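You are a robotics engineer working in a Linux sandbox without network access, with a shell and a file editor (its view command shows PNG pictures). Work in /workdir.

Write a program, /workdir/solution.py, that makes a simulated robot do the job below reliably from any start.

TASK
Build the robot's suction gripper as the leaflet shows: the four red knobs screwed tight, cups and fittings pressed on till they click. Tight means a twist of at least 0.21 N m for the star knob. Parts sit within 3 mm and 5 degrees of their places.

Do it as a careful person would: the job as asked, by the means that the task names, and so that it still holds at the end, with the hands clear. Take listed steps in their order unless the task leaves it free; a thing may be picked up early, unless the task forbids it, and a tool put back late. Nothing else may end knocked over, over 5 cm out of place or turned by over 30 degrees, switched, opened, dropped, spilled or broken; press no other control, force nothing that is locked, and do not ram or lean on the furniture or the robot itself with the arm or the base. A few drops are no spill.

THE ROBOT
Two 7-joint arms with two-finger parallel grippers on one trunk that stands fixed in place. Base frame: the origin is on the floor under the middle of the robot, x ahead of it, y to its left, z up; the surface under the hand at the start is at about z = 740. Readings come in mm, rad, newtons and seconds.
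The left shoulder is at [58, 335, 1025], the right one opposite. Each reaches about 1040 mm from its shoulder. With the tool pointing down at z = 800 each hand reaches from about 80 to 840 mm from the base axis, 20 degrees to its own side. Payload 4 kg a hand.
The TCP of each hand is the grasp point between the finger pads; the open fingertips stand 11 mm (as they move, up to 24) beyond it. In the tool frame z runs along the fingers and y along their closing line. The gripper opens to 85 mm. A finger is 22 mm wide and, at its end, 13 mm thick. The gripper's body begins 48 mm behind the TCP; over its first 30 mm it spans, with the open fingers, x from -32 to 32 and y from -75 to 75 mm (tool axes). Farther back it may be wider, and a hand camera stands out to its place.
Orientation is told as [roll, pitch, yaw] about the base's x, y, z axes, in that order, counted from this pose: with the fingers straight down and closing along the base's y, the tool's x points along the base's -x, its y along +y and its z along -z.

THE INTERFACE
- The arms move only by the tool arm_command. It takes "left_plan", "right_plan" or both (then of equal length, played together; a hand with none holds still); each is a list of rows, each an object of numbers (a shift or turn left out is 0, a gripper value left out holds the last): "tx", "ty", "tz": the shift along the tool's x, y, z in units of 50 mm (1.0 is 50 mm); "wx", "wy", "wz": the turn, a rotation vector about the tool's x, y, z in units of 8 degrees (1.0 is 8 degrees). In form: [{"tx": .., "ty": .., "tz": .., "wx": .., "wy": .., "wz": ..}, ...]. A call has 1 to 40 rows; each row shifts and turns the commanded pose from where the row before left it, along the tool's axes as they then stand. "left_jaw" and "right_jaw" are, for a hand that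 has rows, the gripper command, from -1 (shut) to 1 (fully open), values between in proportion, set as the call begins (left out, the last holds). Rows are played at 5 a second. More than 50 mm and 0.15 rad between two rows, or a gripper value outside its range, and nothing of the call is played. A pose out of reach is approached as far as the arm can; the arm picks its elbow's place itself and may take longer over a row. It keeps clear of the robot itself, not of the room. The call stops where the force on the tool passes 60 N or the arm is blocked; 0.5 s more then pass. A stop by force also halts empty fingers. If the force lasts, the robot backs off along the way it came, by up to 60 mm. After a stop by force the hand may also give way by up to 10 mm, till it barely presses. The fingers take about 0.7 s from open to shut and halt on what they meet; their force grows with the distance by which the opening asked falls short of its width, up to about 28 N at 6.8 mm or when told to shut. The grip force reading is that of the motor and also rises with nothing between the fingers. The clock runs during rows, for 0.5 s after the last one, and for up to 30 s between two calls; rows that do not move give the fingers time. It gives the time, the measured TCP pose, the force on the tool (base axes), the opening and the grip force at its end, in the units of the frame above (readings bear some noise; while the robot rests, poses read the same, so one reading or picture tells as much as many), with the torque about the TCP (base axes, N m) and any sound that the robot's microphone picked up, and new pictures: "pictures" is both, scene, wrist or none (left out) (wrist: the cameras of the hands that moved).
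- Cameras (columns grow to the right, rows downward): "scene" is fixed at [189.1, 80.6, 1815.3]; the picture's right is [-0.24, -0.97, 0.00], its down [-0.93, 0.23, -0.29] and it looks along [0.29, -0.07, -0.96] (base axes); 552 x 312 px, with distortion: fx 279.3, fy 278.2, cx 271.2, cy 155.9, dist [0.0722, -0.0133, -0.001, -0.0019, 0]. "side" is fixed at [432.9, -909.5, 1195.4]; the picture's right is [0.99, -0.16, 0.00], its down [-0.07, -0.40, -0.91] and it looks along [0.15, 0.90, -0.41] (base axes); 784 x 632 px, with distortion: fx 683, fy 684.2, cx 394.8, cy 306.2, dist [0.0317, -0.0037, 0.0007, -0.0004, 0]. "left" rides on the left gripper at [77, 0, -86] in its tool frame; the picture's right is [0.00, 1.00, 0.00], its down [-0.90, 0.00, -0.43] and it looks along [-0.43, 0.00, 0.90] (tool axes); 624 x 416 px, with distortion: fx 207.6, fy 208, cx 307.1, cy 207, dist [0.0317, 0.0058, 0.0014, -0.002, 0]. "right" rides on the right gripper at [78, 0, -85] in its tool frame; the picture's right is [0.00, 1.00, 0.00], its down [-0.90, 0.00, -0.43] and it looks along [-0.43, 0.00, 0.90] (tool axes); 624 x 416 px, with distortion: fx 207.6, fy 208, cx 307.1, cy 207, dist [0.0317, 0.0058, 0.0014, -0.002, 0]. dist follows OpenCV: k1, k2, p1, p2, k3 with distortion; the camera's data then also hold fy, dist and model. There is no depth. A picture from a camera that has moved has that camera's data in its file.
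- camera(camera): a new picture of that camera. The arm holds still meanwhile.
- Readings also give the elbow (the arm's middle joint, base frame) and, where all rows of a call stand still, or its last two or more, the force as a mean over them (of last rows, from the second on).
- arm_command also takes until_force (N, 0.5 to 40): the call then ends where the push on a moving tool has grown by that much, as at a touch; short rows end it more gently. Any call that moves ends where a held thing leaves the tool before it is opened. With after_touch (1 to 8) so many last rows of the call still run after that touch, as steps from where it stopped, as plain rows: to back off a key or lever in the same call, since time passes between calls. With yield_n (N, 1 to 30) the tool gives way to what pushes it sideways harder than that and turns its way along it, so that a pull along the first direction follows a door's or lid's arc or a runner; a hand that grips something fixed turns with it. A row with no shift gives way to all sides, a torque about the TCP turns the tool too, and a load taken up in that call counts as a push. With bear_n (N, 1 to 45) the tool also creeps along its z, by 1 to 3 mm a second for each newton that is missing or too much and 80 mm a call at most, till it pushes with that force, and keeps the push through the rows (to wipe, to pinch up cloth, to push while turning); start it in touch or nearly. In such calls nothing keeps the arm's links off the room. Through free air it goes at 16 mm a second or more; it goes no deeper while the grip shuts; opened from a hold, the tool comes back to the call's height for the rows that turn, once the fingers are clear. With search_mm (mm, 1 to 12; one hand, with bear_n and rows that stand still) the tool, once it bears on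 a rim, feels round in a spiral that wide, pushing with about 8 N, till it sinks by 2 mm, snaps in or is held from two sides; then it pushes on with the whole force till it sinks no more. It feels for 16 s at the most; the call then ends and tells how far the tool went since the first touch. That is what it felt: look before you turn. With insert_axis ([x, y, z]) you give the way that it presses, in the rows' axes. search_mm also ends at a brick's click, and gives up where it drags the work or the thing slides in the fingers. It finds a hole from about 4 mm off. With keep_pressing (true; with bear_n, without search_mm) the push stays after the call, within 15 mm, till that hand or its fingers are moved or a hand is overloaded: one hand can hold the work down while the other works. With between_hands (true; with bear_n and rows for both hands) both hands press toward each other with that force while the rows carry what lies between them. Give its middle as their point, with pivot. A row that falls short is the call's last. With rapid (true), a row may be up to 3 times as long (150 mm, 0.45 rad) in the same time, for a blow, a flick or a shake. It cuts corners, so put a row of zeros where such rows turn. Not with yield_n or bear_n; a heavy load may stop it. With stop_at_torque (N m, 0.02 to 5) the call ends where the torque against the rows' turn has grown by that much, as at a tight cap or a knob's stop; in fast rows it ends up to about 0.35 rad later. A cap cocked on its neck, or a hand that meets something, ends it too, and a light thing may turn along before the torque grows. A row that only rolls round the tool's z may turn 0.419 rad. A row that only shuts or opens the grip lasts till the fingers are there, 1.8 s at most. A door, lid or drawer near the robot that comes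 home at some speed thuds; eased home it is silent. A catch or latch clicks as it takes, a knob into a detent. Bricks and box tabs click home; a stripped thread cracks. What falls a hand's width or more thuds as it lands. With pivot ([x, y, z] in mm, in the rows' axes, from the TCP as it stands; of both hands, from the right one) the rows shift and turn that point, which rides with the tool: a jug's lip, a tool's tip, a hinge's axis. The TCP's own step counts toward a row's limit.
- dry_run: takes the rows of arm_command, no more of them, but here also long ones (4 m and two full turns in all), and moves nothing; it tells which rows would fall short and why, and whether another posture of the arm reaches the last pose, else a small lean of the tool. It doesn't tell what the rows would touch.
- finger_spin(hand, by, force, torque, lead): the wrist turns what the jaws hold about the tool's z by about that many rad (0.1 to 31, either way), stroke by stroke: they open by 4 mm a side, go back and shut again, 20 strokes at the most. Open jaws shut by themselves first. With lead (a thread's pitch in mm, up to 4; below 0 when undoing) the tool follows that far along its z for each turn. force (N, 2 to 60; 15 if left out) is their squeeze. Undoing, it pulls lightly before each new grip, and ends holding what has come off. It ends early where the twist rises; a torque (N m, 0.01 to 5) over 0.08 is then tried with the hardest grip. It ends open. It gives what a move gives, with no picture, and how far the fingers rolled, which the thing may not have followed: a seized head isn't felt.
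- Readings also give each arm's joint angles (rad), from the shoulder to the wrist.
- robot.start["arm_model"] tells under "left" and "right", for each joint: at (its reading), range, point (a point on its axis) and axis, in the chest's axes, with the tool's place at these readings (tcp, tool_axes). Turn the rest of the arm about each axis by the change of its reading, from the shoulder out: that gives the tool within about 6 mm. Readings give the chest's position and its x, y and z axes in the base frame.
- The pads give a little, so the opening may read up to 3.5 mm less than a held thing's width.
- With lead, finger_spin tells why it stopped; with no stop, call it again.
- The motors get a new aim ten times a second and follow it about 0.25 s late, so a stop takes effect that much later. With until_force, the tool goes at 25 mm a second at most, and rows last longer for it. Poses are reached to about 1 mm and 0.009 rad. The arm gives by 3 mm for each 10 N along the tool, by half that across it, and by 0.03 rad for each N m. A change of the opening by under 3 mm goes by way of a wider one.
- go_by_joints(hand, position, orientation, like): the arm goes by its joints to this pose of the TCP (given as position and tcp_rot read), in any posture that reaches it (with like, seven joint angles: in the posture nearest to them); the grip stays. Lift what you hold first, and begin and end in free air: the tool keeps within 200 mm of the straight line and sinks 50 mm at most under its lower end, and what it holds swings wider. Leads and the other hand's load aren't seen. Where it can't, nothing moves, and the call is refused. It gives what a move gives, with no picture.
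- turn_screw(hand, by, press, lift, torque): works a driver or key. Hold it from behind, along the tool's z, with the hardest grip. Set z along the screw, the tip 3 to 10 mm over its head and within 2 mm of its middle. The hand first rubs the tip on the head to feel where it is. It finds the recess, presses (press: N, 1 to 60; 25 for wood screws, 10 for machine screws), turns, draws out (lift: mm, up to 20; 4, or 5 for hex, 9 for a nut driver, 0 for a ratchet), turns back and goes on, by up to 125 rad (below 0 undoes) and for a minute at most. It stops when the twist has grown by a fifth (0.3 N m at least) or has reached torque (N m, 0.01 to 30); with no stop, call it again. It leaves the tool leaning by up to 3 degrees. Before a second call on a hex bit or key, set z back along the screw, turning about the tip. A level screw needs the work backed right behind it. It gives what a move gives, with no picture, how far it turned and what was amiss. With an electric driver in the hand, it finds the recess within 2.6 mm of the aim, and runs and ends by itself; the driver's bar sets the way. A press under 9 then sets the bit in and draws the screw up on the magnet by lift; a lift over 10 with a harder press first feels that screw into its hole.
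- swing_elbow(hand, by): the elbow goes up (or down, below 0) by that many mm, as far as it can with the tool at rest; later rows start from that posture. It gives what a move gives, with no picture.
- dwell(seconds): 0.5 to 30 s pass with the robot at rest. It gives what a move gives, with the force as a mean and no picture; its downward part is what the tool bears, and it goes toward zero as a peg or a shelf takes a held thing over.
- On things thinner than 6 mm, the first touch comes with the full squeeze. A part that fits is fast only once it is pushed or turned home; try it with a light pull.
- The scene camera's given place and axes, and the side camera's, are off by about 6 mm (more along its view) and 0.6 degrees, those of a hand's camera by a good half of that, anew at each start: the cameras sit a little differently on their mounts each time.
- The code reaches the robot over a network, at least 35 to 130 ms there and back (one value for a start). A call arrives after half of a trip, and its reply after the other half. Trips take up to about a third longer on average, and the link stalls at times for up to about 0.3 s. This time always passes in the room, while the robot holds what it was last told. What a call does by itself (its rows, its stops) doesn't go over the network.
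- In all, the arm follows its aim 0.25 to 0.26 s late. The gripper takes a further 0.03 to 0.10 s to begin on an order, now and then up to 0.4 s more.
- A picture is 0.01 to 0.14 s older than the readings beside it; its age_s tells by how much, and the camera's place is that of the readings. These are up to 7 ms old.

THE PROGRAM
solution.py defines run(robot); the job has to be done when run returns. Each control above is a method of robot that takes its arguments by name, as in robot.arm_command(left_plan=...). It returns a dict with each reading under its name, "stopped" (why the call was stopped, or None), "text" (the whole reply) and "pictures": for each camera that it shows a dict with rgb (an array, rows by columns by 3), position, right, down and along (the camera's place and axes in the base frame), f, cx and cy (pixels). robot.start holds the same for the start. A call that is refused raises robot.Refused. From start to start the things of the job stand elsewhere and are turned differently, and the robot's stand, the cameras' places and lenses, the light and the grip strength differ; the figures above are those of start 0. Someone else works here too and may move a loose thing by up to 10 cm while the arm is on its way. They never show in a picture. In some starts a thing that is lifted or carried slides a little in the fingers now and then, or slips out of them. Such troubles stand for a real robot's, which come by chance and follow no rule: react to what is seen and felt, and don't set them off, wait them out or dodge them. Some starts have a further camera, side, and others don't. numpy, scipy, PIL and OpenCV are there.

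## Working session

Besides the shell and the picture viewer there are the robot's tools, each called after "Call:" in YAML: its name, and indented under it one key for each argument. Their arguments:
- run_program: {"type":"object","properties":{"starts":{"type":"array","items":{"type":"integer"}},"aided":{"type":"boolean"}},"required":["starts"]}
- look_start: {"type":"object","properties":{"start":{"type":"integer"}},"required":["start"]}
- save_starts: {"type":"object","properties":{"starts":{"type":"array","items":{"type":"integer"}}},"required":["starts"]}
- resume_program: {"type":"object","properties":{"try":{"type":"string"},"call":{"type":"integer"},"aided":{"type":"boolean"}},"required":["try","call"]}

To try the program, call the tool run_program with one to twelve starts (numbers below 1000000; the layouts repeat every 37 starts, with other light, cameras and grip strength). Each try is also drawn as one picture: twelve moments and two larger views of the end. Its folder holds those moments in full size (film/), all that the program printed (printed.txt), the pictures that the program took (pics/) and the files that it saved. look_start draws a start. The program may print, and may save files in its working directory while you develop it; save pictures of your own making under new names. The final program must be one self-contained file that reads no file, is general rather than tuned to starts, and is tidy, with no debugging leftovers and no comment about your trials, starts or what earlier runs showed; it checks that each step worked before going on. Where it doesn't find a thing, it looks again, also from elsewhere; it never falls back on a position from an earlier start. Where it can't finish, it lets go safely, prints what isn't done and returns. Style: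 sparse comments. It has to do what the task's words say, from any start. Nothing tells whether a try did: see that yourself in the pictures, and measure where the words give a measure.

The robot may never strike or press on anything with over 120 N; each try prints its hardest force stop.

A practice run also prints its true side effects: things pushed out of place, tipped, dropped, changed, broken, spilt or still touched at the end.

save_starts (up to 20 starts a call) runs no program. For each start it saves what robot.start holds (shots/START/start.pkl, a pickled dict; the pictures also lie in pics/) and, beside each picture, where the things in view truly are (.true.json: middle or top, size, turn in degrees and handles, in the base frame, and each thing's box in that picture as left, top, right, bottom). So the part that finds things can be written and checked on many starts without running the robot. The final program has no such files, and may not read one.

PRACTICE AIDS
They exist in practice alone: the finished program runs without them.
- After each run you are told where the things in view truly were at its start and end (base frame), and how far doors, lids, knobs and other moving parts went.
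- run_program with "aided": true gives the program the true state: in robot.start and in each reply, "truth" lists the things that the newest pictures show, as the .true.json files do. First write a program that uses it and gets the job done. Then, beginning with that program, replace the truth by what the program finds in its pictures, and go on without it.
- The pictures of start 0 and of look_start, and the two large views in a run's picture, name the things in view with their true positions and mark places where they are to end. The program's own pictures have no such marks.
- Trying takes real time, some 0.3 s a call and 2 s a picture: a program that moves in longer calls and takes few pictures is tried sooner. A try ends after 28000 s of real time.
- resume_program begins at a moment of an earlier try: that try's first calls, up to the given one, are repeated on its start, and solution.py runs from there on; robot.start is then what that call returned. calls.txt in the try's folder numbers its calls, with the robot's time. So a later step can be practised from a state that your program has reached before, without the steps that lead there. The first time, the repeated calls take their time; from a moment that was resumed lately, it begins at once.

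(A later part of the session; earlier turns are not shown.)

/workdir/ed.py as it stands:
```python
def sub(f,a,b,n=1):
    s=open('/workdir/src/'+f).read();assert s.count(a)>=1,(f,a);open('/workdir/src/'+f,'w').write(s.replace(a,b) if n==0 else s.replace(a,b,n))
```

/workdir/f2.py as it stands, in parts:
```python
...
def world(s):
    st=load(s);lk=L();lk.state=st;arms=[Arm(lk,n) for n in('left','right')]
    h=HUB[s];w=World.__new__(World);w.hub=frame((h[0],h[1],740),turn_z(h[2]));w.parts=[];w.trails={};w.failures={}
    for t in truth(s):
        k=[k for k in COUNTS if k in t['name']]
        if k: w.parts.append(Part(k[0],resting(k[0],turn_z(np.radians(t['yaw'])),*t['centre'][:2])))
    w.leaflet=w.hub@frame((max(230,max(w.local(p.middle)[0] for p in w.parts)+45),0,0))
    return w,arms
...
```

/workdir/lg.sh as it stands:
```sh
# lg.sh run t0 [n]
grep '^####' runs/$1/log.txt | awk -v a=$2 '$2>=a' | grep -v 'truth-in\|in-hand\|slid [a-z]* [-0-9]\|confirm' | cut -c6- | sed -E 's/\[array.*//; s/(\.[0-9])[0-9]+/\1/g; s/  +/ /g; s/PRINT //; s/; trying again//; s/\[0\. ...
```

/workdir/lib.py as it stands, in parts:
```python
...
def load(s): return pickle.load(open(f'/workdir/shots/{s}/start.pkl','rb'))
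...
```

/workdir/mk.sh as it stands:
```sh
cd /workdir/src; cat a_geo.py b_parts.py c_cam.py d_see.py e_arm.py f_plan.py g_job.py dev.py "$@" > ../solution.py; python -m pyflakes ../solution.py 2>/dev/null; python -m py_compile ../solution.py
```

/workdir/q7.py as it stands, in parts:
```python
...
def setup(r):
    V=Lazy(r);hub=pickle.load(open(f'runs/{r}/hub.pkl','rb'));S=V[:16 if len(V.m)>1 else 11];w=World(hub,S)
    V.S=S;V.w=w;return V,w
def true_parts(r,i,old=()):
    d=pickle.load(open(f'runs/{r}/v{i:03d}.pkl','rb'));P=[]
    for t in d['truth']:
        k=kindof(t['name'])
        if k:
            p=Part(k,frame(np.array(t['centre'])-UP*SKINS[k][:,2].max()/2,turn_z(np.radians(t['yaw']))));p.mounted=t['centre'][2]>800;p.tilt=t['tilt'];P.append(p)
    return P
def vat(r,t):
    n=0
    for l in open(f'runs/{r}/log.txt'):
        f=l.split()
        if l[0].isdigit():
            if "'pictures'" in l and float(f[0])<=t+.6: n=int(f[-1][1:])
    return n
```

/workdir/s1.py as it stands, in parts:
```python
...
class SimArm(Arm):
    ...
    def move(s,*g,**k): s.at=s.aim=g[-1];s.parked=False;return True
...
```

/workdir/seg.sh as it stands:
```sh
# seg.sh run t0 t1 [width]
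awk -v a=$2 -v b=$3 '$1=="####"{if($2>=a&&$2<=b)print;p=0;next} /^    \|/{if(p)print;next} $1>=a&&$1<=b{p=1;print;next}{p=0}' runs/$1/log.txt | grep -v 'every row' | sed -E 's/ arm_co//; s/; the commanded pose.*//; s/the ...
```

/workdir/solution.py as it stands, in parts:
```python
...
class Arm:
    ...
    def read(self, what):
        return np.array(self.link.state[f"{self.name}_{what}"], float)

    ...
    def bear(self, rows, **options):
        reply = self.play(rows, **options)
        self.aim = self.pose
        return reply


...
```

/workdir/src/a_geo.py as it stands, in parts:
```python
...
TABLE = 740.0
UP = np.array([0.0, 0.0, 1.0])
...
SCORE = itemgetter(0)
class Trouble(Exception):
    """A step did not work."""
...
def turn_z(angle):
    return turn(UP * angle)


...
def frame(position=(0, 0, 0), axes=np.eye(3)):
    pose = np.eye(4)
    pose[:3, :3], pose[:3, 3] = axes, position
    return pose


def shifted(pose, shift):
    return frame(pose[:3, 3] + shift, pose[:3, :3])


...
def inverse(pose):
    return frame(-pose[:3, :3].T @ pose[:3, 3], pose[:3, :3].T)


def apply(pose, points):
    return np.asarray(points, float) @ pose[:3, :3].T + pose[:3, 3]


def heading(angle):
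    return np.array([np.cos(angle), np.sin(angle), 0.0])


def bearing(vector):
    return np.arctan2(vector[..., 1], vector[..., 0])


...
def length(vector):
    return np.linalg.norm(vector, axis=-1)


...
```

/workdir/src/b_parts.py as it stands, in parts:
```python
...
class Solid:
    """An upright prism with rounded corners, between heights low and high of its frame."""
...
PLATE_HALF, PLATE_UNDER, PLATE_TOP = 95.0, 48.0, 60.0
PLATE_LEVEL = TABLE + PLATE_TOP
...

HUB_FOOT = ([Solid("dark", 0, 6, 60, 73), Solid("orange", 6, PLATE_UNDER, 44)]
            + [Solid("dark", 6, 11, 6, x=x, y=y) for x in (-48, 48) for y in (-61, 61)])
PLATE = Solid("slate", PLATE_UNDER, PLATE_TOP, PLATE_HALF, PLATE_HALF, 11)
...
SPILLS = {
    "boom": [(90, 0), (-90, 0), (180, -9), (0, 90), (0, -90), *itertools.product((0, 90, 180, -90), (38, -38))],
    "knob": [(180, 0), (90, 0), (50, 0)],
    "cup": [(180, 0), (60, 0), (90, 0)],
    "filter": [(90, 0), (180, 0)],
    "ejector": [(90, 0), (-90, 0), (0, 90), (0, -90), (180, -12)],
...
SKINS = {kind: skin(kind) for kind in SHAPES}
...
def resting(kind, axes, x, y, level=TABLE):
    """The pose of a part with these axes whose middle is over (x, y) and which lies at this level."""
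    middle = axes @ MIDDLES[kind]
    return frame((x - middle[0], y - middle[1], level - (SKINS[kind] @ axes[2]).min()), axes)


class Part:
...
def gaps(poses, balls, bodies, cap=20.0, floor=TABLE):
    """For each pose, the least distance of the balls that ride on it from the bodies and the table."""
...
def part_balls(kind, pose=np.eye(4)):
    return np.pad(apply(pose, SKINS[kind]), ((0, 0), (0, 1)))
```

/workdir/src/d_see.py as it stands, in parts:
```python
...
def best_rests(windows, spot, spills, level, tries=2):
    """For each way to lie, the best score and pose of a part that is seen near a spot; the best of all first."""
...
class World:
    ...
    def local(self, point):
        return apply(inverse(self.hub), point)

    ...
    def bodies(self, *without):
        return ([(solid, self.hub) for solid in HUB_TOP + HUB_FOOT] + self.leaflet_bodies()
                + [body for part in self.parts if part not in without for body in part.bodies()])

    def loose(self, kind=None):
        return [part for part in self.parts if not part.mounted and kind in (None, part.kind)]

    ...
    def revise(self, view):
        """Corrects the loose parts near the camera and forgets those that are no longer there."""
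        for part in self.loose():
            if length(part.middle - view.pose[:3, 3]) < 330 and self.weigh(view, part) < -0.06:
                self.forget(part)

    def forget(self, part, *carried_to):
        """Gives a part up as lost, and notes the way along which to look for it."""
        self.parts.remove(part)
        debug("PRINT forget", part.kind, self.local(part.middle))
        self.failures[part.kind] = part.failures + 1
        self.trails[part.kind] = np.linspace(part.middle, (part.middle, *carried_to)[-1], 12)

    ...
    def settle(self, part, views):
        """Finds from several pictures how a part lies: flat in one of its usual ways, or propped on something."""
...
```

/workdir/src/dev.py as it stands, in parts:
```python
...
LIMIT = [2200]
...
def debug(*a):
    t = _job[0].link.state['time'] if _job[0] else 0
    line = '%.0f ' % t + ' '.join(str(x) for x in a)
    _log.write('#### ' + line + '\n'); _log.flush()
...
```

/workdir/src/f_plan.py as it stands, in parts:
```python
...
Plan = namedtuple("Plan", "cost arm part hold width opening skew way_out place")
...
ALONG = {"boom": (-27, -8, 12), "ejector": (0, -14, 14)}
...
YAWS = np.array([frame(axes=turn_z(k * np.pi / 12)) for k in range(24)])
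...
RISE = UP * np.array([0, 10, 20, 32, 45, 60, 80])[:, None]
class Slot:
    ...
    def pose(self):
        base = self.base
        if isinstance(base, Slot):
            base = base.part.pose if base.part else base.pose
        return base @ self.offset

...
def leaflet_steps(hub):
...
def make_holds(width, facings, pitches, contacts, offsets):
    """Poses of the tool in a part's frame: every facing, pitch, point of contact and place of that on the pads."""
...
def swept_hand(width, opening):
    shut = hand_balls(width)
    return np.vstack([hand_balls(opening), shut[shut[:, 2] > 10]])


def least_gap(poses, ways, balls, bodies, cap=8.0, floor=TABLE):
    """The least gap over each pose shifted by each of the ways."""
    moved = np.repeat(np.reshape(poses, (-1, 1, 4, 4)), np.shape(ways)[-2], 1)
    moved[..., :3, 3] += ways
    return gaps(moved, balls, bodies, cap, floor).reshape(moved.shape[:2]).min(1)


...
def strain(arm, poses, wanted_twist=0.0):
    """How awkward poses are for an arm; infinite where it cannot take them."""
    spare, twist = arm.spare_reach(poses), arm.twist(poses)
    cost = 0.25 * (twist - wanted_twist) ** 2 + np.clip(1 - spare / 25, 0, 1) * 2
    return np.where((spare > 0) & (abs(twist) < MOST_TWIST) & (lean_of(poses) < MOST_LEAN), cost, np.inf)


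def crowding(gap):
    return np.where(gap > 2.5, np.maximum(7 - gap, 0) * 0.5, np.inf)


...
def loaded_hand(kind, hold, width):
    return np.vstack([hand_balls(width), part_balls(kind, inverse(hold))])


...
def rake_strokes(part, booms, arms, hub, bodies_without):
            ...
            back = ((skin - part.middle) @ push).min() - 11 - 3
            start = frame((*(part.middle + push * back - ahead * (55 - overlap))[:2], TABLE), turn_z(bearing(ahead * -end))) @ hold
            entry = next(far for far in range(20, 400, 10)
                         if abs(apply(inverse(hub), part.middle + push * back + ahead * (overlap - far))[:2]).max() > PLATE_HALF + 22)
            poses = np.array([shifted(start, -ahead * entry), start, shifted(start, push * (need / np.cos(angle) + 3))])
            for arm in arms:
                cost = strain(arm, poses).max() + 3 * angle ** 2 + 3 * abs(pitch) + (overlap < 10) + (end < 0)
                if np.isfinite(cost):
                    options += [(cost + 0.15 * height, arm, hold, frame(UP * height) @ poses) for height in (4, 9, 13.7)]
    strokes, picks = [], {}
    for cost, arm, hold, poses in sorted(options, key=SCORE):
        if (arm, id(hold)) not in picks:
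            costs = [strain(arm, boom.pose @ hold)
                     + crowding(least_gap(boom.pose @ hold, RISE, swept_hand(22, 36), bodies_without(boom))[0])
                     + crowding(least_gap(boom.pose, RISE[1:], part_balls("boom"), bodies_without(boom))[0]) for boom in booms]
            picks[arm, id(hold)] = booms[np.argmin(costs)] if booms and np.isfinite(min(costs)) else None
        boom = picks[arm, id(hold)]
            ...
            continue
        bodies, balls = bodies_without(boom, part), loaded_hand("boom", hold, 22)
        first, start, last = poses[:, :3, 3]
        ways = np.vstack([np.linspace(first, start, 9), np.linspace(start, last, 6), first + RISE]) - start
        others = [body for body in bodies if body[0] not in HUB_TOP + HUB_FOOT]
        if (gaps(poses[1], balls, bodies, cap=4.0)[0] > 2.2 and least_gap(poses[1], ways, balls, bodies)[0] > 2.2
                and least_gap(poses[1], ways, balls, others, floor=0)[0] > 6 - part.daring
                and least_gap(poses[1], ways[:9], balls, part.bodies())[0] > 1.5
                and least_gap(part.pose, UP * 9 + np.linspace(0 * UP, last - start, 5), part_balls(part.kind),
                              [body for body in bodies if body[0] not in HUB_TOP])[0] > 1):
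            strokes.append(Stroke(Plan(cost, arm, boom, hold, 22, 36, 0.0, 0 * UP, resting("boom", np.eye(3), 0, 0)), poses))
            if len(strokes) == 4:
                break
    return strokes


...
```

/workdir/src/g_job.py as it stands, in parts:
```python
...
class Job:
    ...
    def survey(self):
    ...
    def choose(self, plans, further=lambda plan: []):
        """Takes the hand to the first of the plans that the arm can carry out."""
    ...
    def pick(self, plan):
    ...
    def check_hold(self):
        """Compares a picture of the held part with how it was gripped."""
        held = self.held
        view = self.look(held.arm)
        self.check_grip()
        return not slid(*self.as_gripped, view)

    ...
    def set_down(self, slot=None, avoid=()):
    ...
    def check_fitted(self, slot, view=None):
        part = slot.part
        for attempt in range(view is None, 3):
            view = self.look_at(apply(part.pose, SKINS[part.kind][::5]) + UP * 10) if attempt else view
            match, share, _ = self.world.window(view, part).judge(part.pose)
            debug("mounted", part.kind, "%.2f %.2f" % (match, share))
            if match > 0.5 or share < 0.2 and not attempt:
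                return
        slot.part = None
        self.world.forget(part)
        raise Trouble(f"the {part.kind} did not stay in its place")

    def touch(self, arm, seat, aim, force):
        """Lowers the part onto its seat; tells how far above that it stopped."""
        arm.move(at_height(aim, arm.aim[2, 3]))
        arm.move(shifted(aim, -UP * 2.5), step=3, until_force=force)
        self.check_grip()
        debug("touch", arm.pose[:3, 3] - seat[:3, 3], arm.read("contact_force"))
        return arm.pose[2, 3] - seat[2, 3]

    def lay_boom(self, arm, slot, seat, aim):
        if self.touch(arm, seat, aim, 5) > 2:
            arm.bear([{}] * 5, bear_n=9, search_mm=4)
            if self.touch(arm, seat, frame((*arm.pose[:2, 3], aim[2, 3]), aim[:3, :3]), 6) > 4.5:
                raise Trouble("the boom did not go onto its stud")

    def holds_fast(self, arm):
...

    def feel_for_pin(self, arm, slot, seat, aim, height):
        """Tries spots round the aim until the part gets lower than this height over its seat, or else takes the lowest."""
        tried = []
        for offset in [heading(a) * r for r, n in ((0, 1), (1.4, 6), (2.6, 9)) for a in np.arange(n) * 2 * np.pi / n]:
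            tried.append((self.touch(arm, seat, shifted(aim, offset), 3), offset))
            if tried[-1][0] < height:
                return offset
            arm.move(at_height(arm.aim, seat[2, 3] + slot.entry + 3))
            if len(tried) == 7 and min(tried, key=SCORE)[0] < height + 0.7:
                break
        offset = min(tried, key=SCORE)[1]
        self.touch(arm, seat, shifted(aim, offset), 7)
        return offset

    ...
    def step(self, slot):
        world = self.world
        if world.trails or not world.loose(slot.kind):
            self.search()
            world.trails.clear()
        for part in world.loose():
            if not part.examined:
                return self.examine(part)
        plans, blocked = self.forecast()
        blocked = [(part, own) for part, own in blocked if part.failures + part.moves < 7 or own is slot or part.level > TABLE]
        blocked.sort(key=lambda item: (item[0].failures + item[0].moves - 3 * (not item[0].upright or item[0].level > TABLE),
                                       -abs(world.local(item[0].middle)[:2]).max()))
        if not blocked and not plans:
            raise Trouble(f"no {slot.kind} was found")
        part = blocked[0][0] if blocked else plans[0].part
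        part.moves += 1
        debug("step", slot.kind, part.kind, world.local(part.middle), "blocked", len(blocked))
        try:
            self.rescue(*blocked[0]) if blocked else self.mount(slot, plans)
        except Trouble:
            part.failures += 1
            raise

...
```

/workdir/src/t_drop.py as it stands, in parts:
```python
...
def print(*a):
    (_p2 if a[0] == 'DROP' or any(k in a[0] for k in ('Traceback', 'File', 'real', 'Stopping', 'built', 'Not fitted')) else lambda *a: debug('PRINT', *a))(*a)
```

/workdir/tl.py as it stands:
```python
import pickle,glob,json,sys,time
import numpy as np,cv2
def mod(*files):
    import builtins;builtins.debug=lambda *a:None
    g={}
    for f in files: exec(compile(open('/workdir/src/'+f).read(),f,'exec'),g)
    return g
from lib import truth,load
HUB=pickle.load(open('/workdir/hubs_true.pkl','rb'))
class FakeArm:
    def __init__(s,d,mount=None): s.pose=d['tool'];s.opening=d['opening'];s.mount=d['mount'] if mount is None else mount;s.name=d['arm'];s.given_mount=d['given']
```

View /workdir/v/a.png

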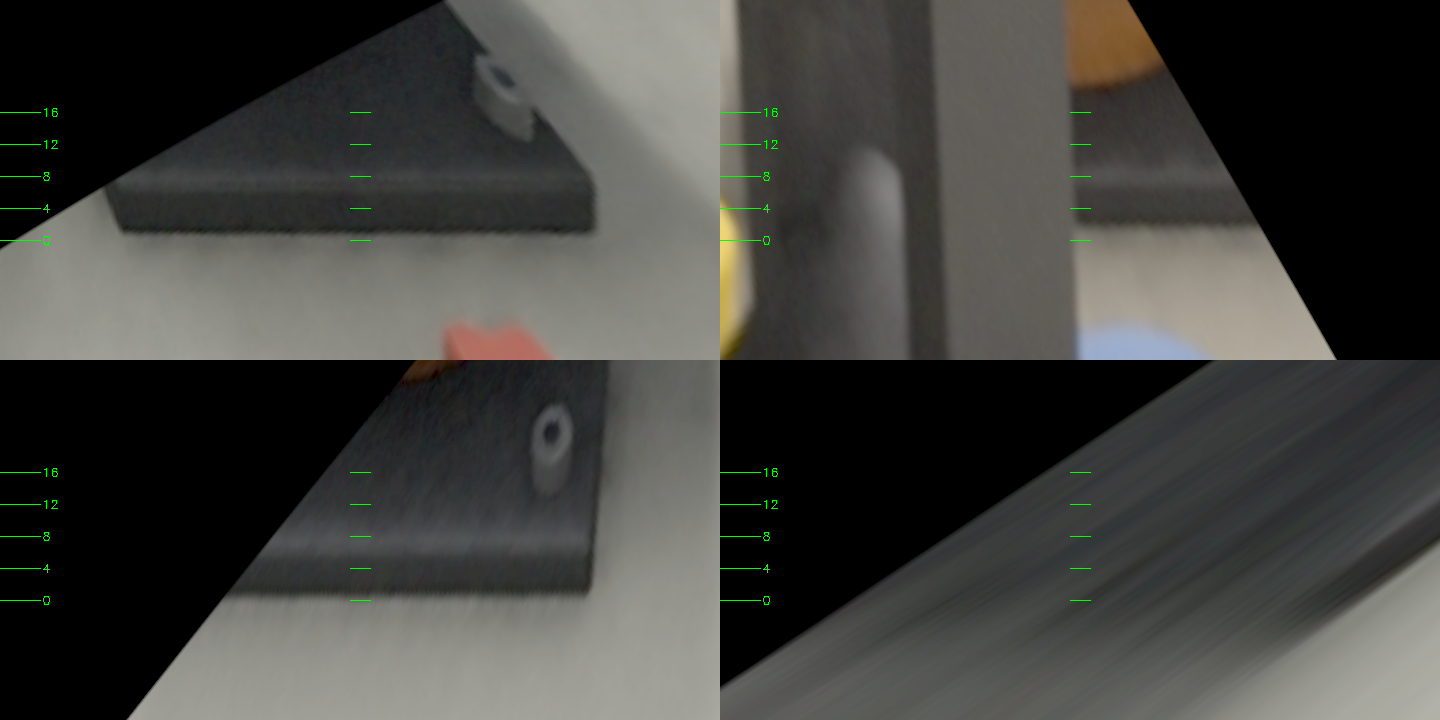

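```bash
cd /workdir; grep -n 'did not get behind' runs/030_start170/log.txt; sh lg.sh 030_start170 130 40
```

```text
165:#### 309 PRINT the boom did not get behind the knob; trying again.
250:#### 450 PRINT the boom did not get behind the knob; trying again.
133 found knob [80.7 -3.5 10.] 0.3
143 found cup [-56.0 -83.6 15.] 0.1
143 > knob [217.5 48.3 10.] blocked 4
154 pick knob left cost 1.2 lean 10 
175 > boom [-132.5 67.3 9.4] blocked 3
180 pick boom left cost 0.8 lean 0 [-20. 0. 0.]
206 > cup [-56.0 -83.6 15.] blocked 2
218 pick cup right cost 4.9 lean 60 [-25. -43.3 0.]
247 > knob [80.7 -3.5 10.] blocked 1
268 pick boom left cost 6.6 lean 14 
309 boom did not get behind the knob.
309 > knob [80.7 -3.5 10.] blocked 1
330 pick boom left cost 6.6 lean 14 
344 forget boom [163.4 398.1 9.4]
344 boom slipped out of the fingers.
354 found boom [167.3 411.3 9.4] 0.4
365 forget knob [140.6 198.6 10.]
365 settle boom 8445.8 5184.3 8528.6 [0. 0. 1.] [-0. 0.0 1.] 
383 found knob [140.5 197.4 10.] 1.0
396 settle knob 1608.8 1548.8 1613.1 [0. 0. 1.] [-0. -0.0 1.] 
396 > knob [81.6 -4.7 10.] blocked 1
412 pick boom left cost 4.7 lean 0 
450 boom did not get behind the knob.
458 settle boom 3989.7 1918.4 5254.4 [0. 0. 1.] [-0.1 0.4 0.8] 
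458 > knob [81.6 -4.7 10.] blocked 1
488 pick boom left cost 7.0 lean 14 
490 boom is not as it was.
494 > boom [13.2 280.8 9.4] blocked 0
498 pick boom left cost 1.7 lean 0 
519 touch [0.4 0.3 0.2] [0. 0. 0.6]
523 mounted boom 0.8 0.5
523 > boom [248.7 300.7 9.4] blocked 0
526 pick boom left cost 2.0 lean 0 
542 boom slid in the fingers.
563 settle boom 7364.0 4112.9 7393.0 [0. 0. 1.] [-0. 0.0 1.] 
563 > boom [15.8 274.5 9.4] blocked 0
577 pick boom left cost 0.6 lean 0 
591 forget boom [16.2 274.7 9.4]
591 boom slipped out of the fingers.
603 found boom [21.3 235.7 9.4] 0.3
```

```bash
cd /workdir; sh seg.sh 030_start170 272 298 150;  sh seg.sh 030_start170 416 438 150; cat > q48.py <<'E'
from q7 import *
r='030_start170';hub=pickle.load(open(f'runs/{r}/hub.pkl','rb'));print(hub[:3,3],np.degrees(bearing(hub[:3,0])))
for t in (275,284,419,428):
    i=vat(r,t);d=pickle.load(open(f'runs/{r}/v{i:03d}.pkl','rb'))
    print(t,i,d['tool'][:3,3],[(b['centre'],b['yaw'],b['tilt']) for b in d['truth'] if 'boom' in b['name'] and length(np.array(b['centre'])-d['tool'][:3,3])<80])
E
python q48.py
```

```text
274.2 l n5 {'until_force': 6} p[391.7,174.3,771.5] r[-0.004,-0.253,1.136] F[0.0,0.1,-0.7] Tz0.02 w36.0 v31
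275.4 l n1 {'left_jaw': -1.0} p[391.7,174.3,771.7] r[-0.004,-0.255,1.136] F[-0.1,-0.7,-0.1] Tz-0.02 w22.2 v31
276.4 l n2 {'pictures': 'wrist'} p[391.7,174.3,771.7] r[-0.004,-0.255,1.136] F[0.2,-0.4,-0.1] Tz0.02 w22.2 v31
#### 276 in-hand boom match 0.85 [-0.45 -0.    0.12] miss [-2.55 -0.25  2.99]
278.1 l n2 {'until_force': 8} p[391.8,174.7,792.6] r[-0.004,-0.251,1.136] F[-0.1,-0.3,-1.3] Tz0.0 w22.2 v32
285.2 l n32 {} p[706.8,163.6,801.5] r[-0.004,-0.252,-2.32] F[0.7,0.6,-0.1] Tz-0.03 w22.2 v32
286.2 l n2 {'pictures': 'wrist'} p[706.8,163.9,801.3] r[-0.004,-0.252,-2.32] F[0.3,-0.1,-0.7] Tz0.0 w22.2 v32
#### 286 slid boom 2448 -0.5 [22.  21.4 25.4 25.5 34.6 29.2]
#### 286 truth-in-hand (tool axes) [-0.63  0.4   0.2 ]
287.3 l n1 {} p[708.5,160.8,781.2] r[0.005,-0.255,-2.321] F[-0.5,0.6,-0.5] Tz0.04 w22.2 v33
291.9 l n10 {'until_force': 5} p[650.2,97.1,779.9] r[0.007,-0.248,-2.313] F[1.5,-0.5,-1.4] Tz0.18 w22.2 v33
    | stopped in row 10 : TOUCH
295.9 l n9 {'until_force': 6} p[708.3,161.8,779.1] r[0.005,-0.248,-2.316] F[0.1,0.5,-2.0] Tz0.01 w22.2 v33
297.4 l n2 {'until_force': 6} p[708.3,160.9,799.5] r[0.005,-0.248,-2.318] F[-0.3,-0.6,-0.6] Tz0.02 w22.2 v33
418.0 l n5 {'until_force': 6} p[512.6,346.4,769.7] r[-0.002,0.0,2.614] F[0.2,-0.1,-0.4] Tz-0.01 w36.5 v45
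419.2 l n1 {'left_jaw': -1.0} p[512.5,346.4,769.7] r[-0.002,0.0,2.614] F[-0.5,-0.3,0.6] Tz0.0 w22.0 v45
420.1 l n2 {'pictures': 'wrist'} p[512.4,346.4,769.7] r[-0.002,0.0,2.614] F[-0.5,-0.6,-0.4] Tz-0.04 w22.0 v45
#### 420 in-hand boom match 0.96 [ 0.19  0.   -0.  ] miss [-0.96 -0.28 -0.55]
421.7 l n2 {'until_force': 8} p[512.3,346.7,789.3] r[0.0,0.0,2.614] F[0.0,0.8,-1.6] Tz-0.03 w22.0 v46
426.6 l n21 {} p[708.8,127.8,798.9] r[-0.002,0.0,0.698] F[0.1,0.3,-0.7] Tz0.01 w22.0 v46
427.6 l n2 {'pictures': 'wrist'} p[708.6,127.7,799.2] r[-0.002,0.0,0.698] F[0.3,-0.2,-1.4] Tz-0.01 w22.0 v46
#### 428 slid boom 8393 0.0 [16.1 16.1 18.3 18.4 22.9 24.3]
#### 428 truth-in-hand (tool axes) [-0.53 -0.19  0.1 ]
428.8 l n1 {} p[707.1,128.3,779.1] r[-0.002,-0.003,0.69] F[0.6,-0.8,-1.0] Tz0.04 w22.0 v47
433.0 l n9 {'until_force': 5} p[646.9,78.8,780.2] r[-0.002,-0.001,0.693] F[1.5,-0.2,-0.7] Tz0.08 w18.7 v47
    | stopped in row 9 : TOUCH
436.7 l n8 {'until_force': 6} p[707.7,128.4,780.0] r[-0.002,0.002,0.691] F[-0.3,-1.7,4.1] Tz-0.02 w18.7 v47
438.0 l n2 {'until_force': 6} p[707.5,128.7,798.8] r[-0.002,-0.002,0.689] F[-0.1,-1.0,-0.4] Tz-0.01 w18.7 v47
[510.1   0.1 740. ] -0.08794852187831152
275 30 [385.2 165.3 830.7] []
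284 31 [391.7 174.3 771.7] [([414.0, 222.0, 756.0], -115.0, 0)]
419 44 [511.  347.3 835.3] []
428 46 [708.6 127.7 799.2] [([676.0, 100.0, 785.0], 40.0, 0)]
```

```bash
cd /workdir; grep -n ' 42[78]\.\| 433\.' runs/030_start170/calls.txt | cut -c1-160; head -3 runs/030_start170/calls.txt | cut -c1-200; cp solution.py sol_keep_030.py
cat > probe.py <<'E'
import numpy as np
def run(robot):
    def go(n, **row):
        until = row.pop('until', None)
        r = robot.arm_command(left_plan=[row] * n, **({'until_force': until} if until else {}))
        return r
    p0 = np.array(robot.start['left_position']); print(p0)
    r = go(1, tz=-0.2)
    r = go(1, tx=-1.0)
    print('dir', np.array(r['left_position']) - p0)
    sign = -1 if r['left_position'][0] < p0[0] else 1
    if sign > 0: go(2, tx=1.0)
    home = np.array(go(1)['left_position'])
    for lift in (10, -3, -2.5, -2, -2, -2):
        if lift != 10: go(1, tz=-lift / 50)
        a = np.array(go(1)['left_position'])
        r = go(26, tx=sign * 1.5 / 50, until=2.5)
        b = np.array(r['left_position'])
        print('z', a[2], 'to', b, 'F', r['left_contact_force'], 'T', r['left_torque'], 'w', r['left_grip_width'], r['stopped'])
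        go(2, tx=-sign * np.linalg.norm((b - a)[:2]) / 100)
E
cp probe.py solution.py
```

```text
180:180 427.6 s arm_command
181:181 428.8 s arm_command
182:182 433.0 s arm_command
1 5.4 s arm_command
2 10.9 s arm_command
3 16.2 s arm_command
```

```bash
cd /workdir; python - <<'E'
s=open('probe.py').read()
a=s.index("    r = go(1, tx=-1.0)");b=s.index("    home =")
s=s[:a]+"    sign = 1; go(2, tx=0.5)\n"+s[b:]
open('probe.py','w').write(s)
E
cp probe.py solution.py
```

```text
(no output)
```

Call:
resume_program:
  try: "030_start170"
  call: 181
  aided: true

```text
start 170: the program ran to its end; ended at 480 s after 26 calls; force stops 0; side effects: grip arm0 is still touched; picture: runs/031_start170/film.png
truly, at the start (base frame, mm): gripper boom middle [378.0, 66.0, 755.0], turned 133.0 degrees; gripper boom middle [414.0, 222.0, 755.0], turned -115.0 degrees; gripper boom middle [759.0, 301.0, 755.0], turned -147.0 degrees; gripper boom middle [430.0, 479.0, 755.0], turned -128.0 degrees; star knob middle [532.0, 455.0, 750.0], turned 2.0 degrees; bellows cup middle [346.0, -122.0, 755.0], turned -55.0 degrees; star knob middle [591.0, -3.0, 750.0], turned -91.0 degrees; bellows cup middle [727.0, -210.0, 755.0], turned 27.0 degrees; star knob middle [678.0, -27.0, 750.0], turned -91.0 degrees; bellows cup middle [454.0, -84.0, 755.0], turned -91.0 degrees; star knob middle [727.0, 48.0, 750.0], turned 104.0 degrees; bellows cup middle [445.0, -377.0, 755.0], turned 65.0 degrees; vacuum filter middle [723.0, -73.0, 761.0], turned -87.0 degrees; vacuum ejector middle [447.0, -272.0, 760.0], turned -146.0 degrees; exhaust silencer middle [591.0, -150.0, 759.0], turned -91.0 degrees; panel sensor middle [683.0, -343.0, 763.0], turned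 105.0 degrees
truly, at the end (base frame, mm): gripper boom middle [635.0, 49.0, 758.0], turned 58.0 degrees; gripper boom middle [670.0, 399.0, 755.0], turned 78.0 degrees; gripper boom middle [759.0, 301.0, 755.0], turned -147.0 degrees; gripper boom middle [430.0, 479.0, 755.0], turned -128.0 degrees; star knob middle [532.0, 455.0, 750.0], turned 2.0 degrees; bellows cup middle [346.0, -122.0, 755.0], turned -55.0 degrees; star knob middle [584.0, -40.0, 750.0], turned -84.0 degrees; bellows cup middle [727.0, -210.0, 755.0], turned 27.0 degrees; star knob middle [678.0, -27.0, 750.0], turned -91.0 degrees; bellows cup middle [575.0, -250.0, 755.0], turned -136.0 degrees; star knob middle [651.0, 199.0, 750.0], turned 105.0 degrees; bellows cup middle [445.0, -377.0, 755.0], turned 65.0 degrees; vacuum filter middle [723.0, -73.0, 761.0], turned -87.0 degrees; vacuum ejector middle [447.0, -272.0, 760.0], turned -146.0 degrees; exhaust silencer middle [591.0, -150.0, 759.0], turned -91.0 degrees; panel sensor middle [683.0, -343.0, 763.0], turned 105.0 degrees
[701.2 120.  793. ]
z 801.8 to [632.4  62.1 802.5] F [0.1, 0.0, -2.0] T [0.04, -0.04, 0.01] w 7.8 None
z 799.0 to [632.9  63.3 800.8] F [0.1, 0.7, -0.7] T [0.06, -0.06, 0.0] w 7.8 None
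z 797.2 to [633.   62.9 798.2] F [2.2, -0.3, -1.3] T [0.03, -0.15, 0.12] w 7.8 None
z 795.0 to [632.9  62.8 795.6] F [-0.1, -0.5, -1.0] T [-0.02, 0.02, 0.01] w 7.8 stopped in row 26 (left hand): the force on the tool changed by as much as was asked; the commanded pose now lies on the row's line, as far along as the tool got
z 793.5 to [631.8  62.2 794.4] F [2.5, 0.4, -0.1] T [0.04, -0.04, 0.11] w 7.8 None
z 792.7 to [632.6  62.2 791.1] F [1.1, -0.1, -0.7] T [0.0, -0.04, 0.02] w 7.8 stopped in row 26 (left hand): the force on the tool changed by as much as was asked; the commanded pose now lies on the row's line, as far along as the tool got
```

```bash
cd /workdir; cat > src/t_foot.py <<'E'
def _build(self):
    self.survey();w=self.world
    opts=[]
    for boom in w.loose('boom'):
      for facing in YAWS[::12]:
        hold=make_holds(22,facing[None],[0],[(38,0,10)],[(0,8)])[0]
        for k,y in itertools.product(range(4),(-20,0,20)):
            edge=(60,73)[k%2];side=w.hub@frame(axes=turn_z(k*np.pi/2))
            poses=np.array([side@frame((edge+55+d,y,0))@hold for d in (50,10,-10)])
            for arm in self.arms:
                c=strain(arm,poses).max()+strain(arm,boom.pose@hold)+crowding(least_gap(boom.pose@hold,RISE,swept_hand(22,36),w.bodies(boom))[0])
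                c+=crowding(gaps(frame(UP*14)@poses,loaded_hand('boom',hold,22),[b for b in w.bodies(boom) if b[0] not in HUB_FOOT]).min())+5*(k%2)
                opts.append((c,arm,boom,hold,poses,k,y))
    c,arm,boom,hold,poses,k,y=min(opts,key=SCORE);print(c,k,y)
    plan=self.choose([Plan(c,arm,boom,hold,22,36,0.0,0*UP,resting('boom',np.eye(3),0,0))]);self.pick(plan)
    poses=poses@inverse(hold)@self.held.hold
    self.go(arm,shifted(poses[0],UP*40));self.check_hold()
    arm.move(shifted(poses[0],UP*22))
    for h in (22,18,15,13,11.5,10,8.5,7):
        arm.move(shifted(poses[1],UP*h));arm.move(shifted(poses[1],UP*h))
        ok=arm.move(shifted(poses[2],UP*h),step=1,until_force=2.5)
        print(h,ok,w.local(apply(arm.pose@inverse(self.held.hold),(-55,0,0))),arm.opening)
        arm.move(shifted(poses[1],UP*h))
    arm.move(shifted(poses[0],UP*10));self.set_down()
Job.build=_build
E
sh mk.sh t_foot.py
```

```text
(no output)
```

Call:
run_program:
  starts: [0]
  aided: true

```text
start 0: the program ran to its end; ended at 141 s after 49 calls; force stops 0; side effects: grip arm1 is still touched; picture: runs/032_start0/film.png
truly, at the start (base frame, mm): gripper boom middle [399.0, 351.0, 755.0], turned 82.0 degrees; gripper boom middle [451.0, 294.0, 755.0], turned -91.0 degrees; gripper boom middle [552.0, 300.0, 755.0], turned -139.0 degrees; gripper boom middle [669.0, 246.0, 755.0], turned -48.0 degrees; star knob middle [459.0, 135.0, 750.0], turned -123.0 degrees; bellows cup middle [510.0, -376.0, 755.0], turned 62.0 degrees; star knob middle [623.0, 20.0, 750.0], turned -128.0 degrees; bellows cup middle [490.0, -166.0, 755.0], turned -5.0 degrees; star knob middle [561.0, 422.0, 750.0], turned -8.0 degrees; bellows cup middle [664.0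, -78.0, 755.0], turned -81.0 degrees; star knob middle [639.0, 138.0, 750.0], turned 114.0 degrees; bellows cup middle [586.0, -134.0, 755.0], turned 2.0 degrees; vacuum filter middle [718.0, -283.0, 761.0], turned -155.0 degrees; vacuum ejector middle [405.0, -87.0, 760.0], turned -37.0 degrees; exhaust silencer middle [451.0, -454.0, 759.0], turned 62.0 degrees; panel sensor middle [440.0, -269.0, 763.0], turned -15.0 degrees
truly, at the end (base frame, mm): gripper boom middle [399.0, 351.0, 755.0], turned 82.0 degrees; gripper boom middle [419.0, 624.0, 1080.0], turned 157.0 degrees; gripper boom middle [552.0, 300.0, 755.0], turned -139.0 degrees; gripper boom middle [669.0, 246.0, 755.0], turned -48.0 degrees; star knob middle [459.0, 135.0, 750.0], turned -123.0 degrees; bellows cup middle [510.0, -376.0, 755.0], turned 62.0 degrees; star knob middle [623.0, 20.0, 750.0], turned -128.0 degrees; bellows cup middle [490.0, -166.0, 755.0], turned -5.0 degrees; star knob middle [561.0, 422.0, 750.0], turned -8.0 degrees; bellows cup middle [664.0, -78.0, 755.0], turned -81.0 degrees; star knob middle [639.0, 138.0, 750.0], turned 114.0 degrees; bellows cup middle [586.0, -134.0, 755.0], turned 2.0 degrees; vacuum filter middle [718.0, -283.0, 761.0], turned -155.0 degrees; vacuum ejector middle [405.0, -87.0, 760.0], turned -37.0 degrees; exhaust silencer middle [451.0, -454.0, 759.0], turned 62.0 degrees; panel sensor middle [440.0, -269.0, 763.0], turned -15.0 degrees
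inf 0 -20
Stopping: there is no clear way for the arm.
Not fitted: boom, boom, boom, boom, knob, knob, knob, knob, cup, cup, cup, cup, filter, ejector, silencer, sensor.
real 123 sim 140 cpu 32
```

```bash
cd /workdir; sed -i 's/\[(38,0,10)\],\[(0,8)\]/[(30,0,12)],[(0,7)]/' src/t_foot.py; sed -i 's/print(c,k,y)/print(c,k,y);assert np.isfinite(c)/' src/t_foot.py; sh mk.sh t_foot.py
```

```text
(no output)
```

Call:
run_program:
  starts: [0]
  aided: true

```text
start 0: the program ran to its end; ended at 212 s after 95 calls; force stops 0; side effects: none; picture: runs/033_start0/film.png
truly, at the start (base frame, mm): gripper boom middle [399.0, 351.0, 755.0], turned 82.0 degrees; gripper boom middle [451.0, 294.0, 755.0], turned -91.0 degrees; gripper boom middle [552.0, 300.0, 755.0], turned -139.0 degrees; gripper boom middle [669.0, 246.0, 755.0], turned -48.0 degrees; star knob middle [459.0, 135.0, 750.0], turned -123.0 degrees; bellows cup middle [510.0, -376.0, 755.0], turned 62.0 degrees; star knob middle [623.0, 20.0, 750.0], turned -128.0 degrees; bellows cup middle [490.0, -166.0, 755.0], turned -5.0 degrees; star knob middle [561.0, 422.0, 750.0], turned -8.0 degrees; bellows cup middle [664.0, -78.0, 755.0], turned -81.0 degrees; star knob middle [639.0, 138.0, 750.0], turned 114.0 degrees; bellows cup middle [586.0, -134.0, 755.0], turned 2.0 degrees; vacuum filter middle [718.0, -283.0, 761.0], turned -155.0 degrees; vacuum ejector middle [405.0, -87.0, 760.0], turned -37.0 degrees; exhaust silencer middle [451.0, -454.0, 759.0], turned 62.0 degrees; panel sensor middle [440.0, -269.0, 763.0], turned -15.0 degrees
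truly, at the end (base frame, mm): gripper boom middle [399.0, 351.0, 755.0], turned 82.0 degrees; gripper boom middle [451.0, 294.0, 755.0], turned -91.0 degrees; gripper boom middle [721.0, 373.0, 755.0], turned 180.0 degrees; gripper boom middle [669.0, 246.0, 755.0], turned -48.0 degrees; star knob middle [459.0, 135.0, 750.0], turned -123.0 degrees; bellows cup middle [510.0, -376.0, 755.0], turned 62.0 degrees; star knob middle [623.0, 20.0, 750.0], turned -128.0 degrees; bellows cup middle [490.0, -166.0, 755.0], turned -5.0 degrees; star knob middle [561.0, 422.0, 750.0], turned -8.0 degrees; bellows cup middle [664.0, -78.0, 755.0], turned -81.0 degrees; star knob middle [639.0, 138.0, 750.0], turned 114.0 degrees; bellows cup middle [586.0, -134.0, 755.0], turned 2.0 degrees; vacuum filter middle [718.0, -283.0, 761.0], turned -155.0 degrees; vacuum ejector middle [405.0, -87.0, 760.0], turned -37.0 degrees; exhaust silencer middle [451.0, -454.0, 759.0], turned 62.0 degrees; panel sensor middle [440.0, -269.0, 763.0], turned -15.0 degrees
1.458194571144018 2 -20
22 True [-49.67  19.01  21.54] 22.1
18 True [-50.46  19.61  17.04] 22.1
15 True [-51.66  19.42  14.24] 22.1
13 True [-50.56  19.71  12.24] 22.1
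11.5 True [-49.46  19.91  11.24] 22.1
10 True [-50.66  19.71   9.34] 22.1
8.5 False [-59.97  18.95   7.94] 22.1
7 False [-59.82  19.65   5.97] 22.1
Not fitted: boom, boom, boom, boom, knob, knob, knob, knob, cup, cup, cup, cup, filter, ejector, silencer, sensor.
real 155 sim 212 cpu 28
```

```bash
cd /workdir; cp -r src src_bak4; python - <<'E'
from ed import sub
sub('b_parts.py','XX','XX') if 0 else None
import re
def fsub(old,new):
    import glob
    hits=[f for f in glob.glob('src/[a-g]_*.py') if old in open(f).read()]
    assert len(hits)==1,(old,hits)
    s=open(hits[0]).read();assert s.count(old)==1,old
    open(hits[0],'w').write(s.replace(old,new))
fsub('''Solid("dark", 0, 6, 60, 73), Solid("orange", 6, PLATE_UNDER, 44)]
            + [Solid("dark", 6, 11, 6, x=x''','''Solid("dark", 0, 8, 60, 73), Solid("orange", 8, PLATE_UNDER, 44)]
            + [Solid("dark", 8, 13, 6, x=x''')
fsub('''options += [(cost + 0.15 * height, arm, hold, frame(UP * height) @ poses) for height in (4, 9, 13.7)]''',
'''options += [(cost + (0.15 - 0.06 * part.failures) * height, arm, hold, frame(UP * height) @ poses)
                                for height in (4, 11.5, 13.7)]''')
fsub('UP * 9 + np.linspace(0 * UP, last - start, 5)','UP * 11 + np.linspace(0 * UP, last - start, 5)')
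fsub('''        blocked = [(part, own) for part, own in blocked if part.failures + part.moves < 7 or own is slot or part.level > TABLE]
''','''        patience = 20 if slot.kind == "boom" and len(world.loose("boom")) == 1 else 7  # the last boom is the last rake
        blocked = [(part, own) for part, own in blocked if part.failures + part.moves < patience or own is slot or part.level > TABLE]
''')
fsub('''        if self.touch(arm, seat, aim, 5) > 2:
            arm.bear([{}] * 5, bear_n=9, search_mm=4)
            if self.touch(arm, seat, frame((*arm.pose[:2, 3], aim[2, 3]), aim[:3, :3]), 6) > 4.5:
                raise Trouble("the boom did not go onto its stud")
''','''        """Feels lightly for the stud, since a harder push would pivot the boom in the fingers, and then for the rails."""
        offset = self.feel_for_pin(arm, slot, seat, shifted(aim, UP * 18), 19.5, 0.9)
        height = self.touch(arm, seat, shifted(aim, offset), 5)
        if 3 < height < 19.5:
            arm.bear([{}] * 5, bear_n=9, search_mm=4)
            if length(arm.pose[:2, 3] - seat[:2, 3]) < 6:
                height = self.touch(arm, seat, frame((*arm.pose[:2, 3], aim[2, 3]), aim[:3, :3]), 6)
        if height > 3.5:
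            raise Trouble("the boom did not go onto its stud")
''')
fsub('''def feel_for_pin(self, arm, slot, seat, aim, height):''','''def feel_for_pin(self, arm, slot, seat, aim, height, spacing=1.35):''')
fsub('''[heading(a) * r for r, n in ((0, 1), (1.4, 6), (2.6, 9)) for a in''','''[heading(a) * spacing * ring for ring, n in enumerate((1, 6, 9)) for a in''')
fsub('''        slot.part = None
        self.world.forget(part)
        raise Trouble(f"the {part.kind} did not stay in its place")''','''        slot.part, part.mounted, part.examined = None, False, False
        raise Trouble(f"the {part.kind} did not stay in its place")''')
E
cat ed.py; cat > q49.py <<'E'
from s8 import *
import q7
for r,t,ids in (('030_start177',640,(70,71,72,73)),):
    V,w=q7.setup(r);sl=leaflet_steps(w.hub)
    w.parts=[p for p in q7.true_parts(r,72) if not(p.kind=='boom' and length(w.local(p.middle)[:2]-[-79,79])<30)]
    print([(b['centre'],b['yaw'],b['tilt']) for b in pickle.load(open(f'runs/{r}/v072.pkl','rb'))['truth'] if 'boom' in b['name']])
    for a,b in itertools.combinations(ids,2):
        p=Part('boom',sl[2].pose,1);w.parts.append(p)
        va,vb=V[a],V[b]
        for v in (va,vb):
            if p in w.parts: w.revise(v)
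        if p in w.parts: w.settle(p,[va,vb])
        print(a,b,p in w.parts,apply(p.pose,UP*15.5),np.degrees(bearing(p.pose[:3,0])).round(),p.pose[2,:3])
        if p in w.parts: w.parts.remove(p)
E
sh mk.sh; python q49.py 2>&1 | cut -c1-200
```

```text
def sub(f,a,b,n=1):
    s=open('/workdir/src/'+f).read();assert s.count(a)>=1,(f,a);open('/workdir/src/'+f,'w').write(s.replace(a,b) if n==0 else s.replace(a,b,n))
[([448.0, 523.0, 755.0], -15.0, 0), ([328.0, 81.0, 822.0], 137.0, 23), ([489.0, 79.0, 815.0], 45.0, 0), ([488.0, -79.0, 815.0], -45.0, 0)]
70 71 True [331.3  82.  815.6] 147.0 [0. 0. 1.]
70 72 True [296.7 106.9 855. ] -6.0 [-1.  0.  0.]
70 73 True [330.3  82.  815.6] 147.0 [0. 0. 1.]
71 72 True [331.8  83.2 815.6] 148.0 [0. 0. 1.]
71 73 True [331.7  82.8 815.6] 150.0 [0. 0. 1.]
72 73 True [332.8  88.3 811. ] 162.0 [0. 1. 0.]
```

```bash
cd /workdir; cat >> ed.py <<'E'
def fsub(old,new):
    import glob
    hits=[f for f in glob.glob('/workdir/src/[a-g]_*.py') if old in open(f).read()]
    assert len(hits)==1,(old,hits)
    s=open(hits[0]).read();assert s.count(old)==1,old
    open(hits[0],'w').write(s.replace(old,new))
E
python - <<'E'
from ed import fsub
fsub('''        ground = min(part.level, PLATE_LEVEL) - 4
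        propped = [item for item in propped if apply(item[1], SKINS[part.kind])[:, 2].min() > ground]
''','''        propped = [item for item in propped if gaps(item[1], part_balls(part.kind), [(PLATE, self.hub)])[0] > -4]
''')
E
sh mk.sh; sed -i 's/^from s8 import \*/from s8 import */' q49.py; cat p1.py | head -20; python q49.py 2>&1 | cut -c1-200
```

```text
from tl import *
globals().update(mod('a_geo.py','b_parts.py','c_cam.py','d_see.py'))
np.set_printoptions(suppress=True,precision=1,linewidth=200)
def getviews(r):
    mounts=pickle.load(open(f'runs/{r}/mounts.pkl','rb'));arms={};V=[]
    for f in sorted(glob.glob(f'runs/{r}/v[0-9]*.pkl')):
        d=pickle.load(open(f,'rb'));a=arms.setdefault(d['arm'],FakeArm(d,mounts[d['arm']]));a.pose=d['tool'];a.opening=d['opening']
        V.append(View(d['pic'],a))
    return V,arms
def report(w,s):
    T=truth(s);used=set()
    for p in w.parts:
        c=[(length(p.middle[:2]-t['centre'][:2]),i) for i,t in enumerate(T) if p.kind in t['name']];d,i=min(c)
        dy=np.degrees(bearing(p.pose[:3,0]))-T[i]['yaw'];m=60 if p.kind=='knob' else 360;dy=(dy+m/2)%m-m/2
        if d<20: used.add(i)
        if 1 or d>2.5 or (p.kind not in ROUND and abs(dy)>6) or not p.upright: print('  ',p.kind,w.local(p.middle),'err %.1f yaw %.0f sure %.2f'%(d,0 if p.kind in ROUND else dy,p.sureness),p.upright)
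    print(s,len(w.parts),'missing',[(t['name'],w.local(t['centre'])) for i,t in enumerate(T) if i not in used])
def overlay(v,w):
    im=v.rgb[:,:,::-1].copy();im[v.hand>0]+=np.array([40,0,0],np.uint8)
    im=cv2.resize(im,None,fx=2,fy=2,interpolation=cv2.INTER_CUBIC)
[([448.0, 523.0, 755.0], -15.0, 0), ([328.0, 81.0, 822.0], 137.0, 23), ([489.0, 79.0, 815.0], 45.0, 0), ([488.0, -79.0, 815.0], -45.0, 0)]
70 71 True [331.3  82.  815.6] 147.0 [0. 0. 1.]
70 72 True [296.2 109.3 850.3] -137.0 [-1.  -0.1 -0.1]
70 73 True [329.3  82.7 815.5] 144.0 [-0.1 -0.   1. ]
71 72 True [331.8  83.2 815.6] 148.0 [0. 0. 1.]
71 73 True [331.7  82.8 815.6] 150.0 [0. 0. 1.]
72 73 True [332.8  86.8 813.8] 150.0 [-0.1  0.   1. ]
```

```bash
cd /workdir; python - <<'E'
from ed import fsub
fsub('''        propped = [item for item in propped if gaps(item[1], part_balls(part.kind), [(PLATE, self.hub)])[0] > -4]
        part.pose = max([(needed, pose)] + propped, key=SCORE)[1]
''','''        part.pose = max([(needed, pose)] + self.possible(part.kind, propped), key=SCORE)[1]
''')
fsub('''        spilt = best_rests(windows, part.middle, SPILLS[part.kind], part.level, tries=6)
''','''        spilt = self.possible(part.kind, best_rests(windows, part.middle, SPILLS[part.kind], part.level, tries=6)) or [standing]
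''')
fsub('''                    part = Part(kind, best_rests([window], spot, [(0, 0)] + SPILLS[kind] * spills, level)[0][1])
''','''                    fits = self.possible(kind, best_rests([window], spot, [(0, 0)] + SPILLS[kind] * spills, level))
                    part = Part(kind, fits[0][1] if fits else guess)
''')
fsub('''    def missing(self):
''','''    def possible(self, kind, fits):
        """The fits that do not put the part inside the plate or the table."""
        return [fit for fit in fits if gaps(fit[1], part_balls(kind), [(PLATE, self.hub)])[0] > -4]

    def missing(self):
''')
E
cat > src/t_boom.py <<'E'
ALONG['boom']=(12,-8)
_lay=Job.lay_boom;_k=[0]
def _lay2(self,arm,slot,seat,aim):
    _k[0]+=1
    if _k[0] in (2,4):
        debug('PRINT askew on purpose')
        off=heading(self.random.uniform(0,7))*3
        self.touch(arm,seat,shifted(aim,off),5);arm.bear([{}]*8,bear_n=9);return
    _lay(self,arm,slot,seat,shifted(aim,heading(self.random.uniform(0,7))*1.0))
Job.lay_boom=_lay2
_step=Job.step
def _step2(self,slot):
    if slot.kind!='boom': raise SystemError('booms done')
    _step(self,slot)
Job.step=_step2
LIMIT[0]=1100
E
sh mk.sh t_boom.py; python q49.py 2>&1 | cut -c1-200
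```

```text
[([448.0, 523.0, 755.0], -15.0, 0), ([328.0, 81.0, 822.0], 137.0, 23), ([489.0, 79.0, 815.0], 45.0, 0), ([488.0, -79.0, 815.0], -45.0, 0)]
70 71 True [331.3  82.  815.6] 147.0 [0. 0. 1.]
70 72 True [296.2 109.3 850.3] -137.0 [-1.  -0.1 -0.1]
70 73 True [329.3  82.7 815.5] 144.0 [-0.1 -0.   1. ]
71 72 True [331.8  83.2 815.6] 148.0 [0. 0. 1.]
71 73 True [331.7  82.8 815.6] 150.0 [0. 0. 1.]
72 73 True [332.8  86.8 813.8] 150.0 [-0.1  0.   1. ]
```

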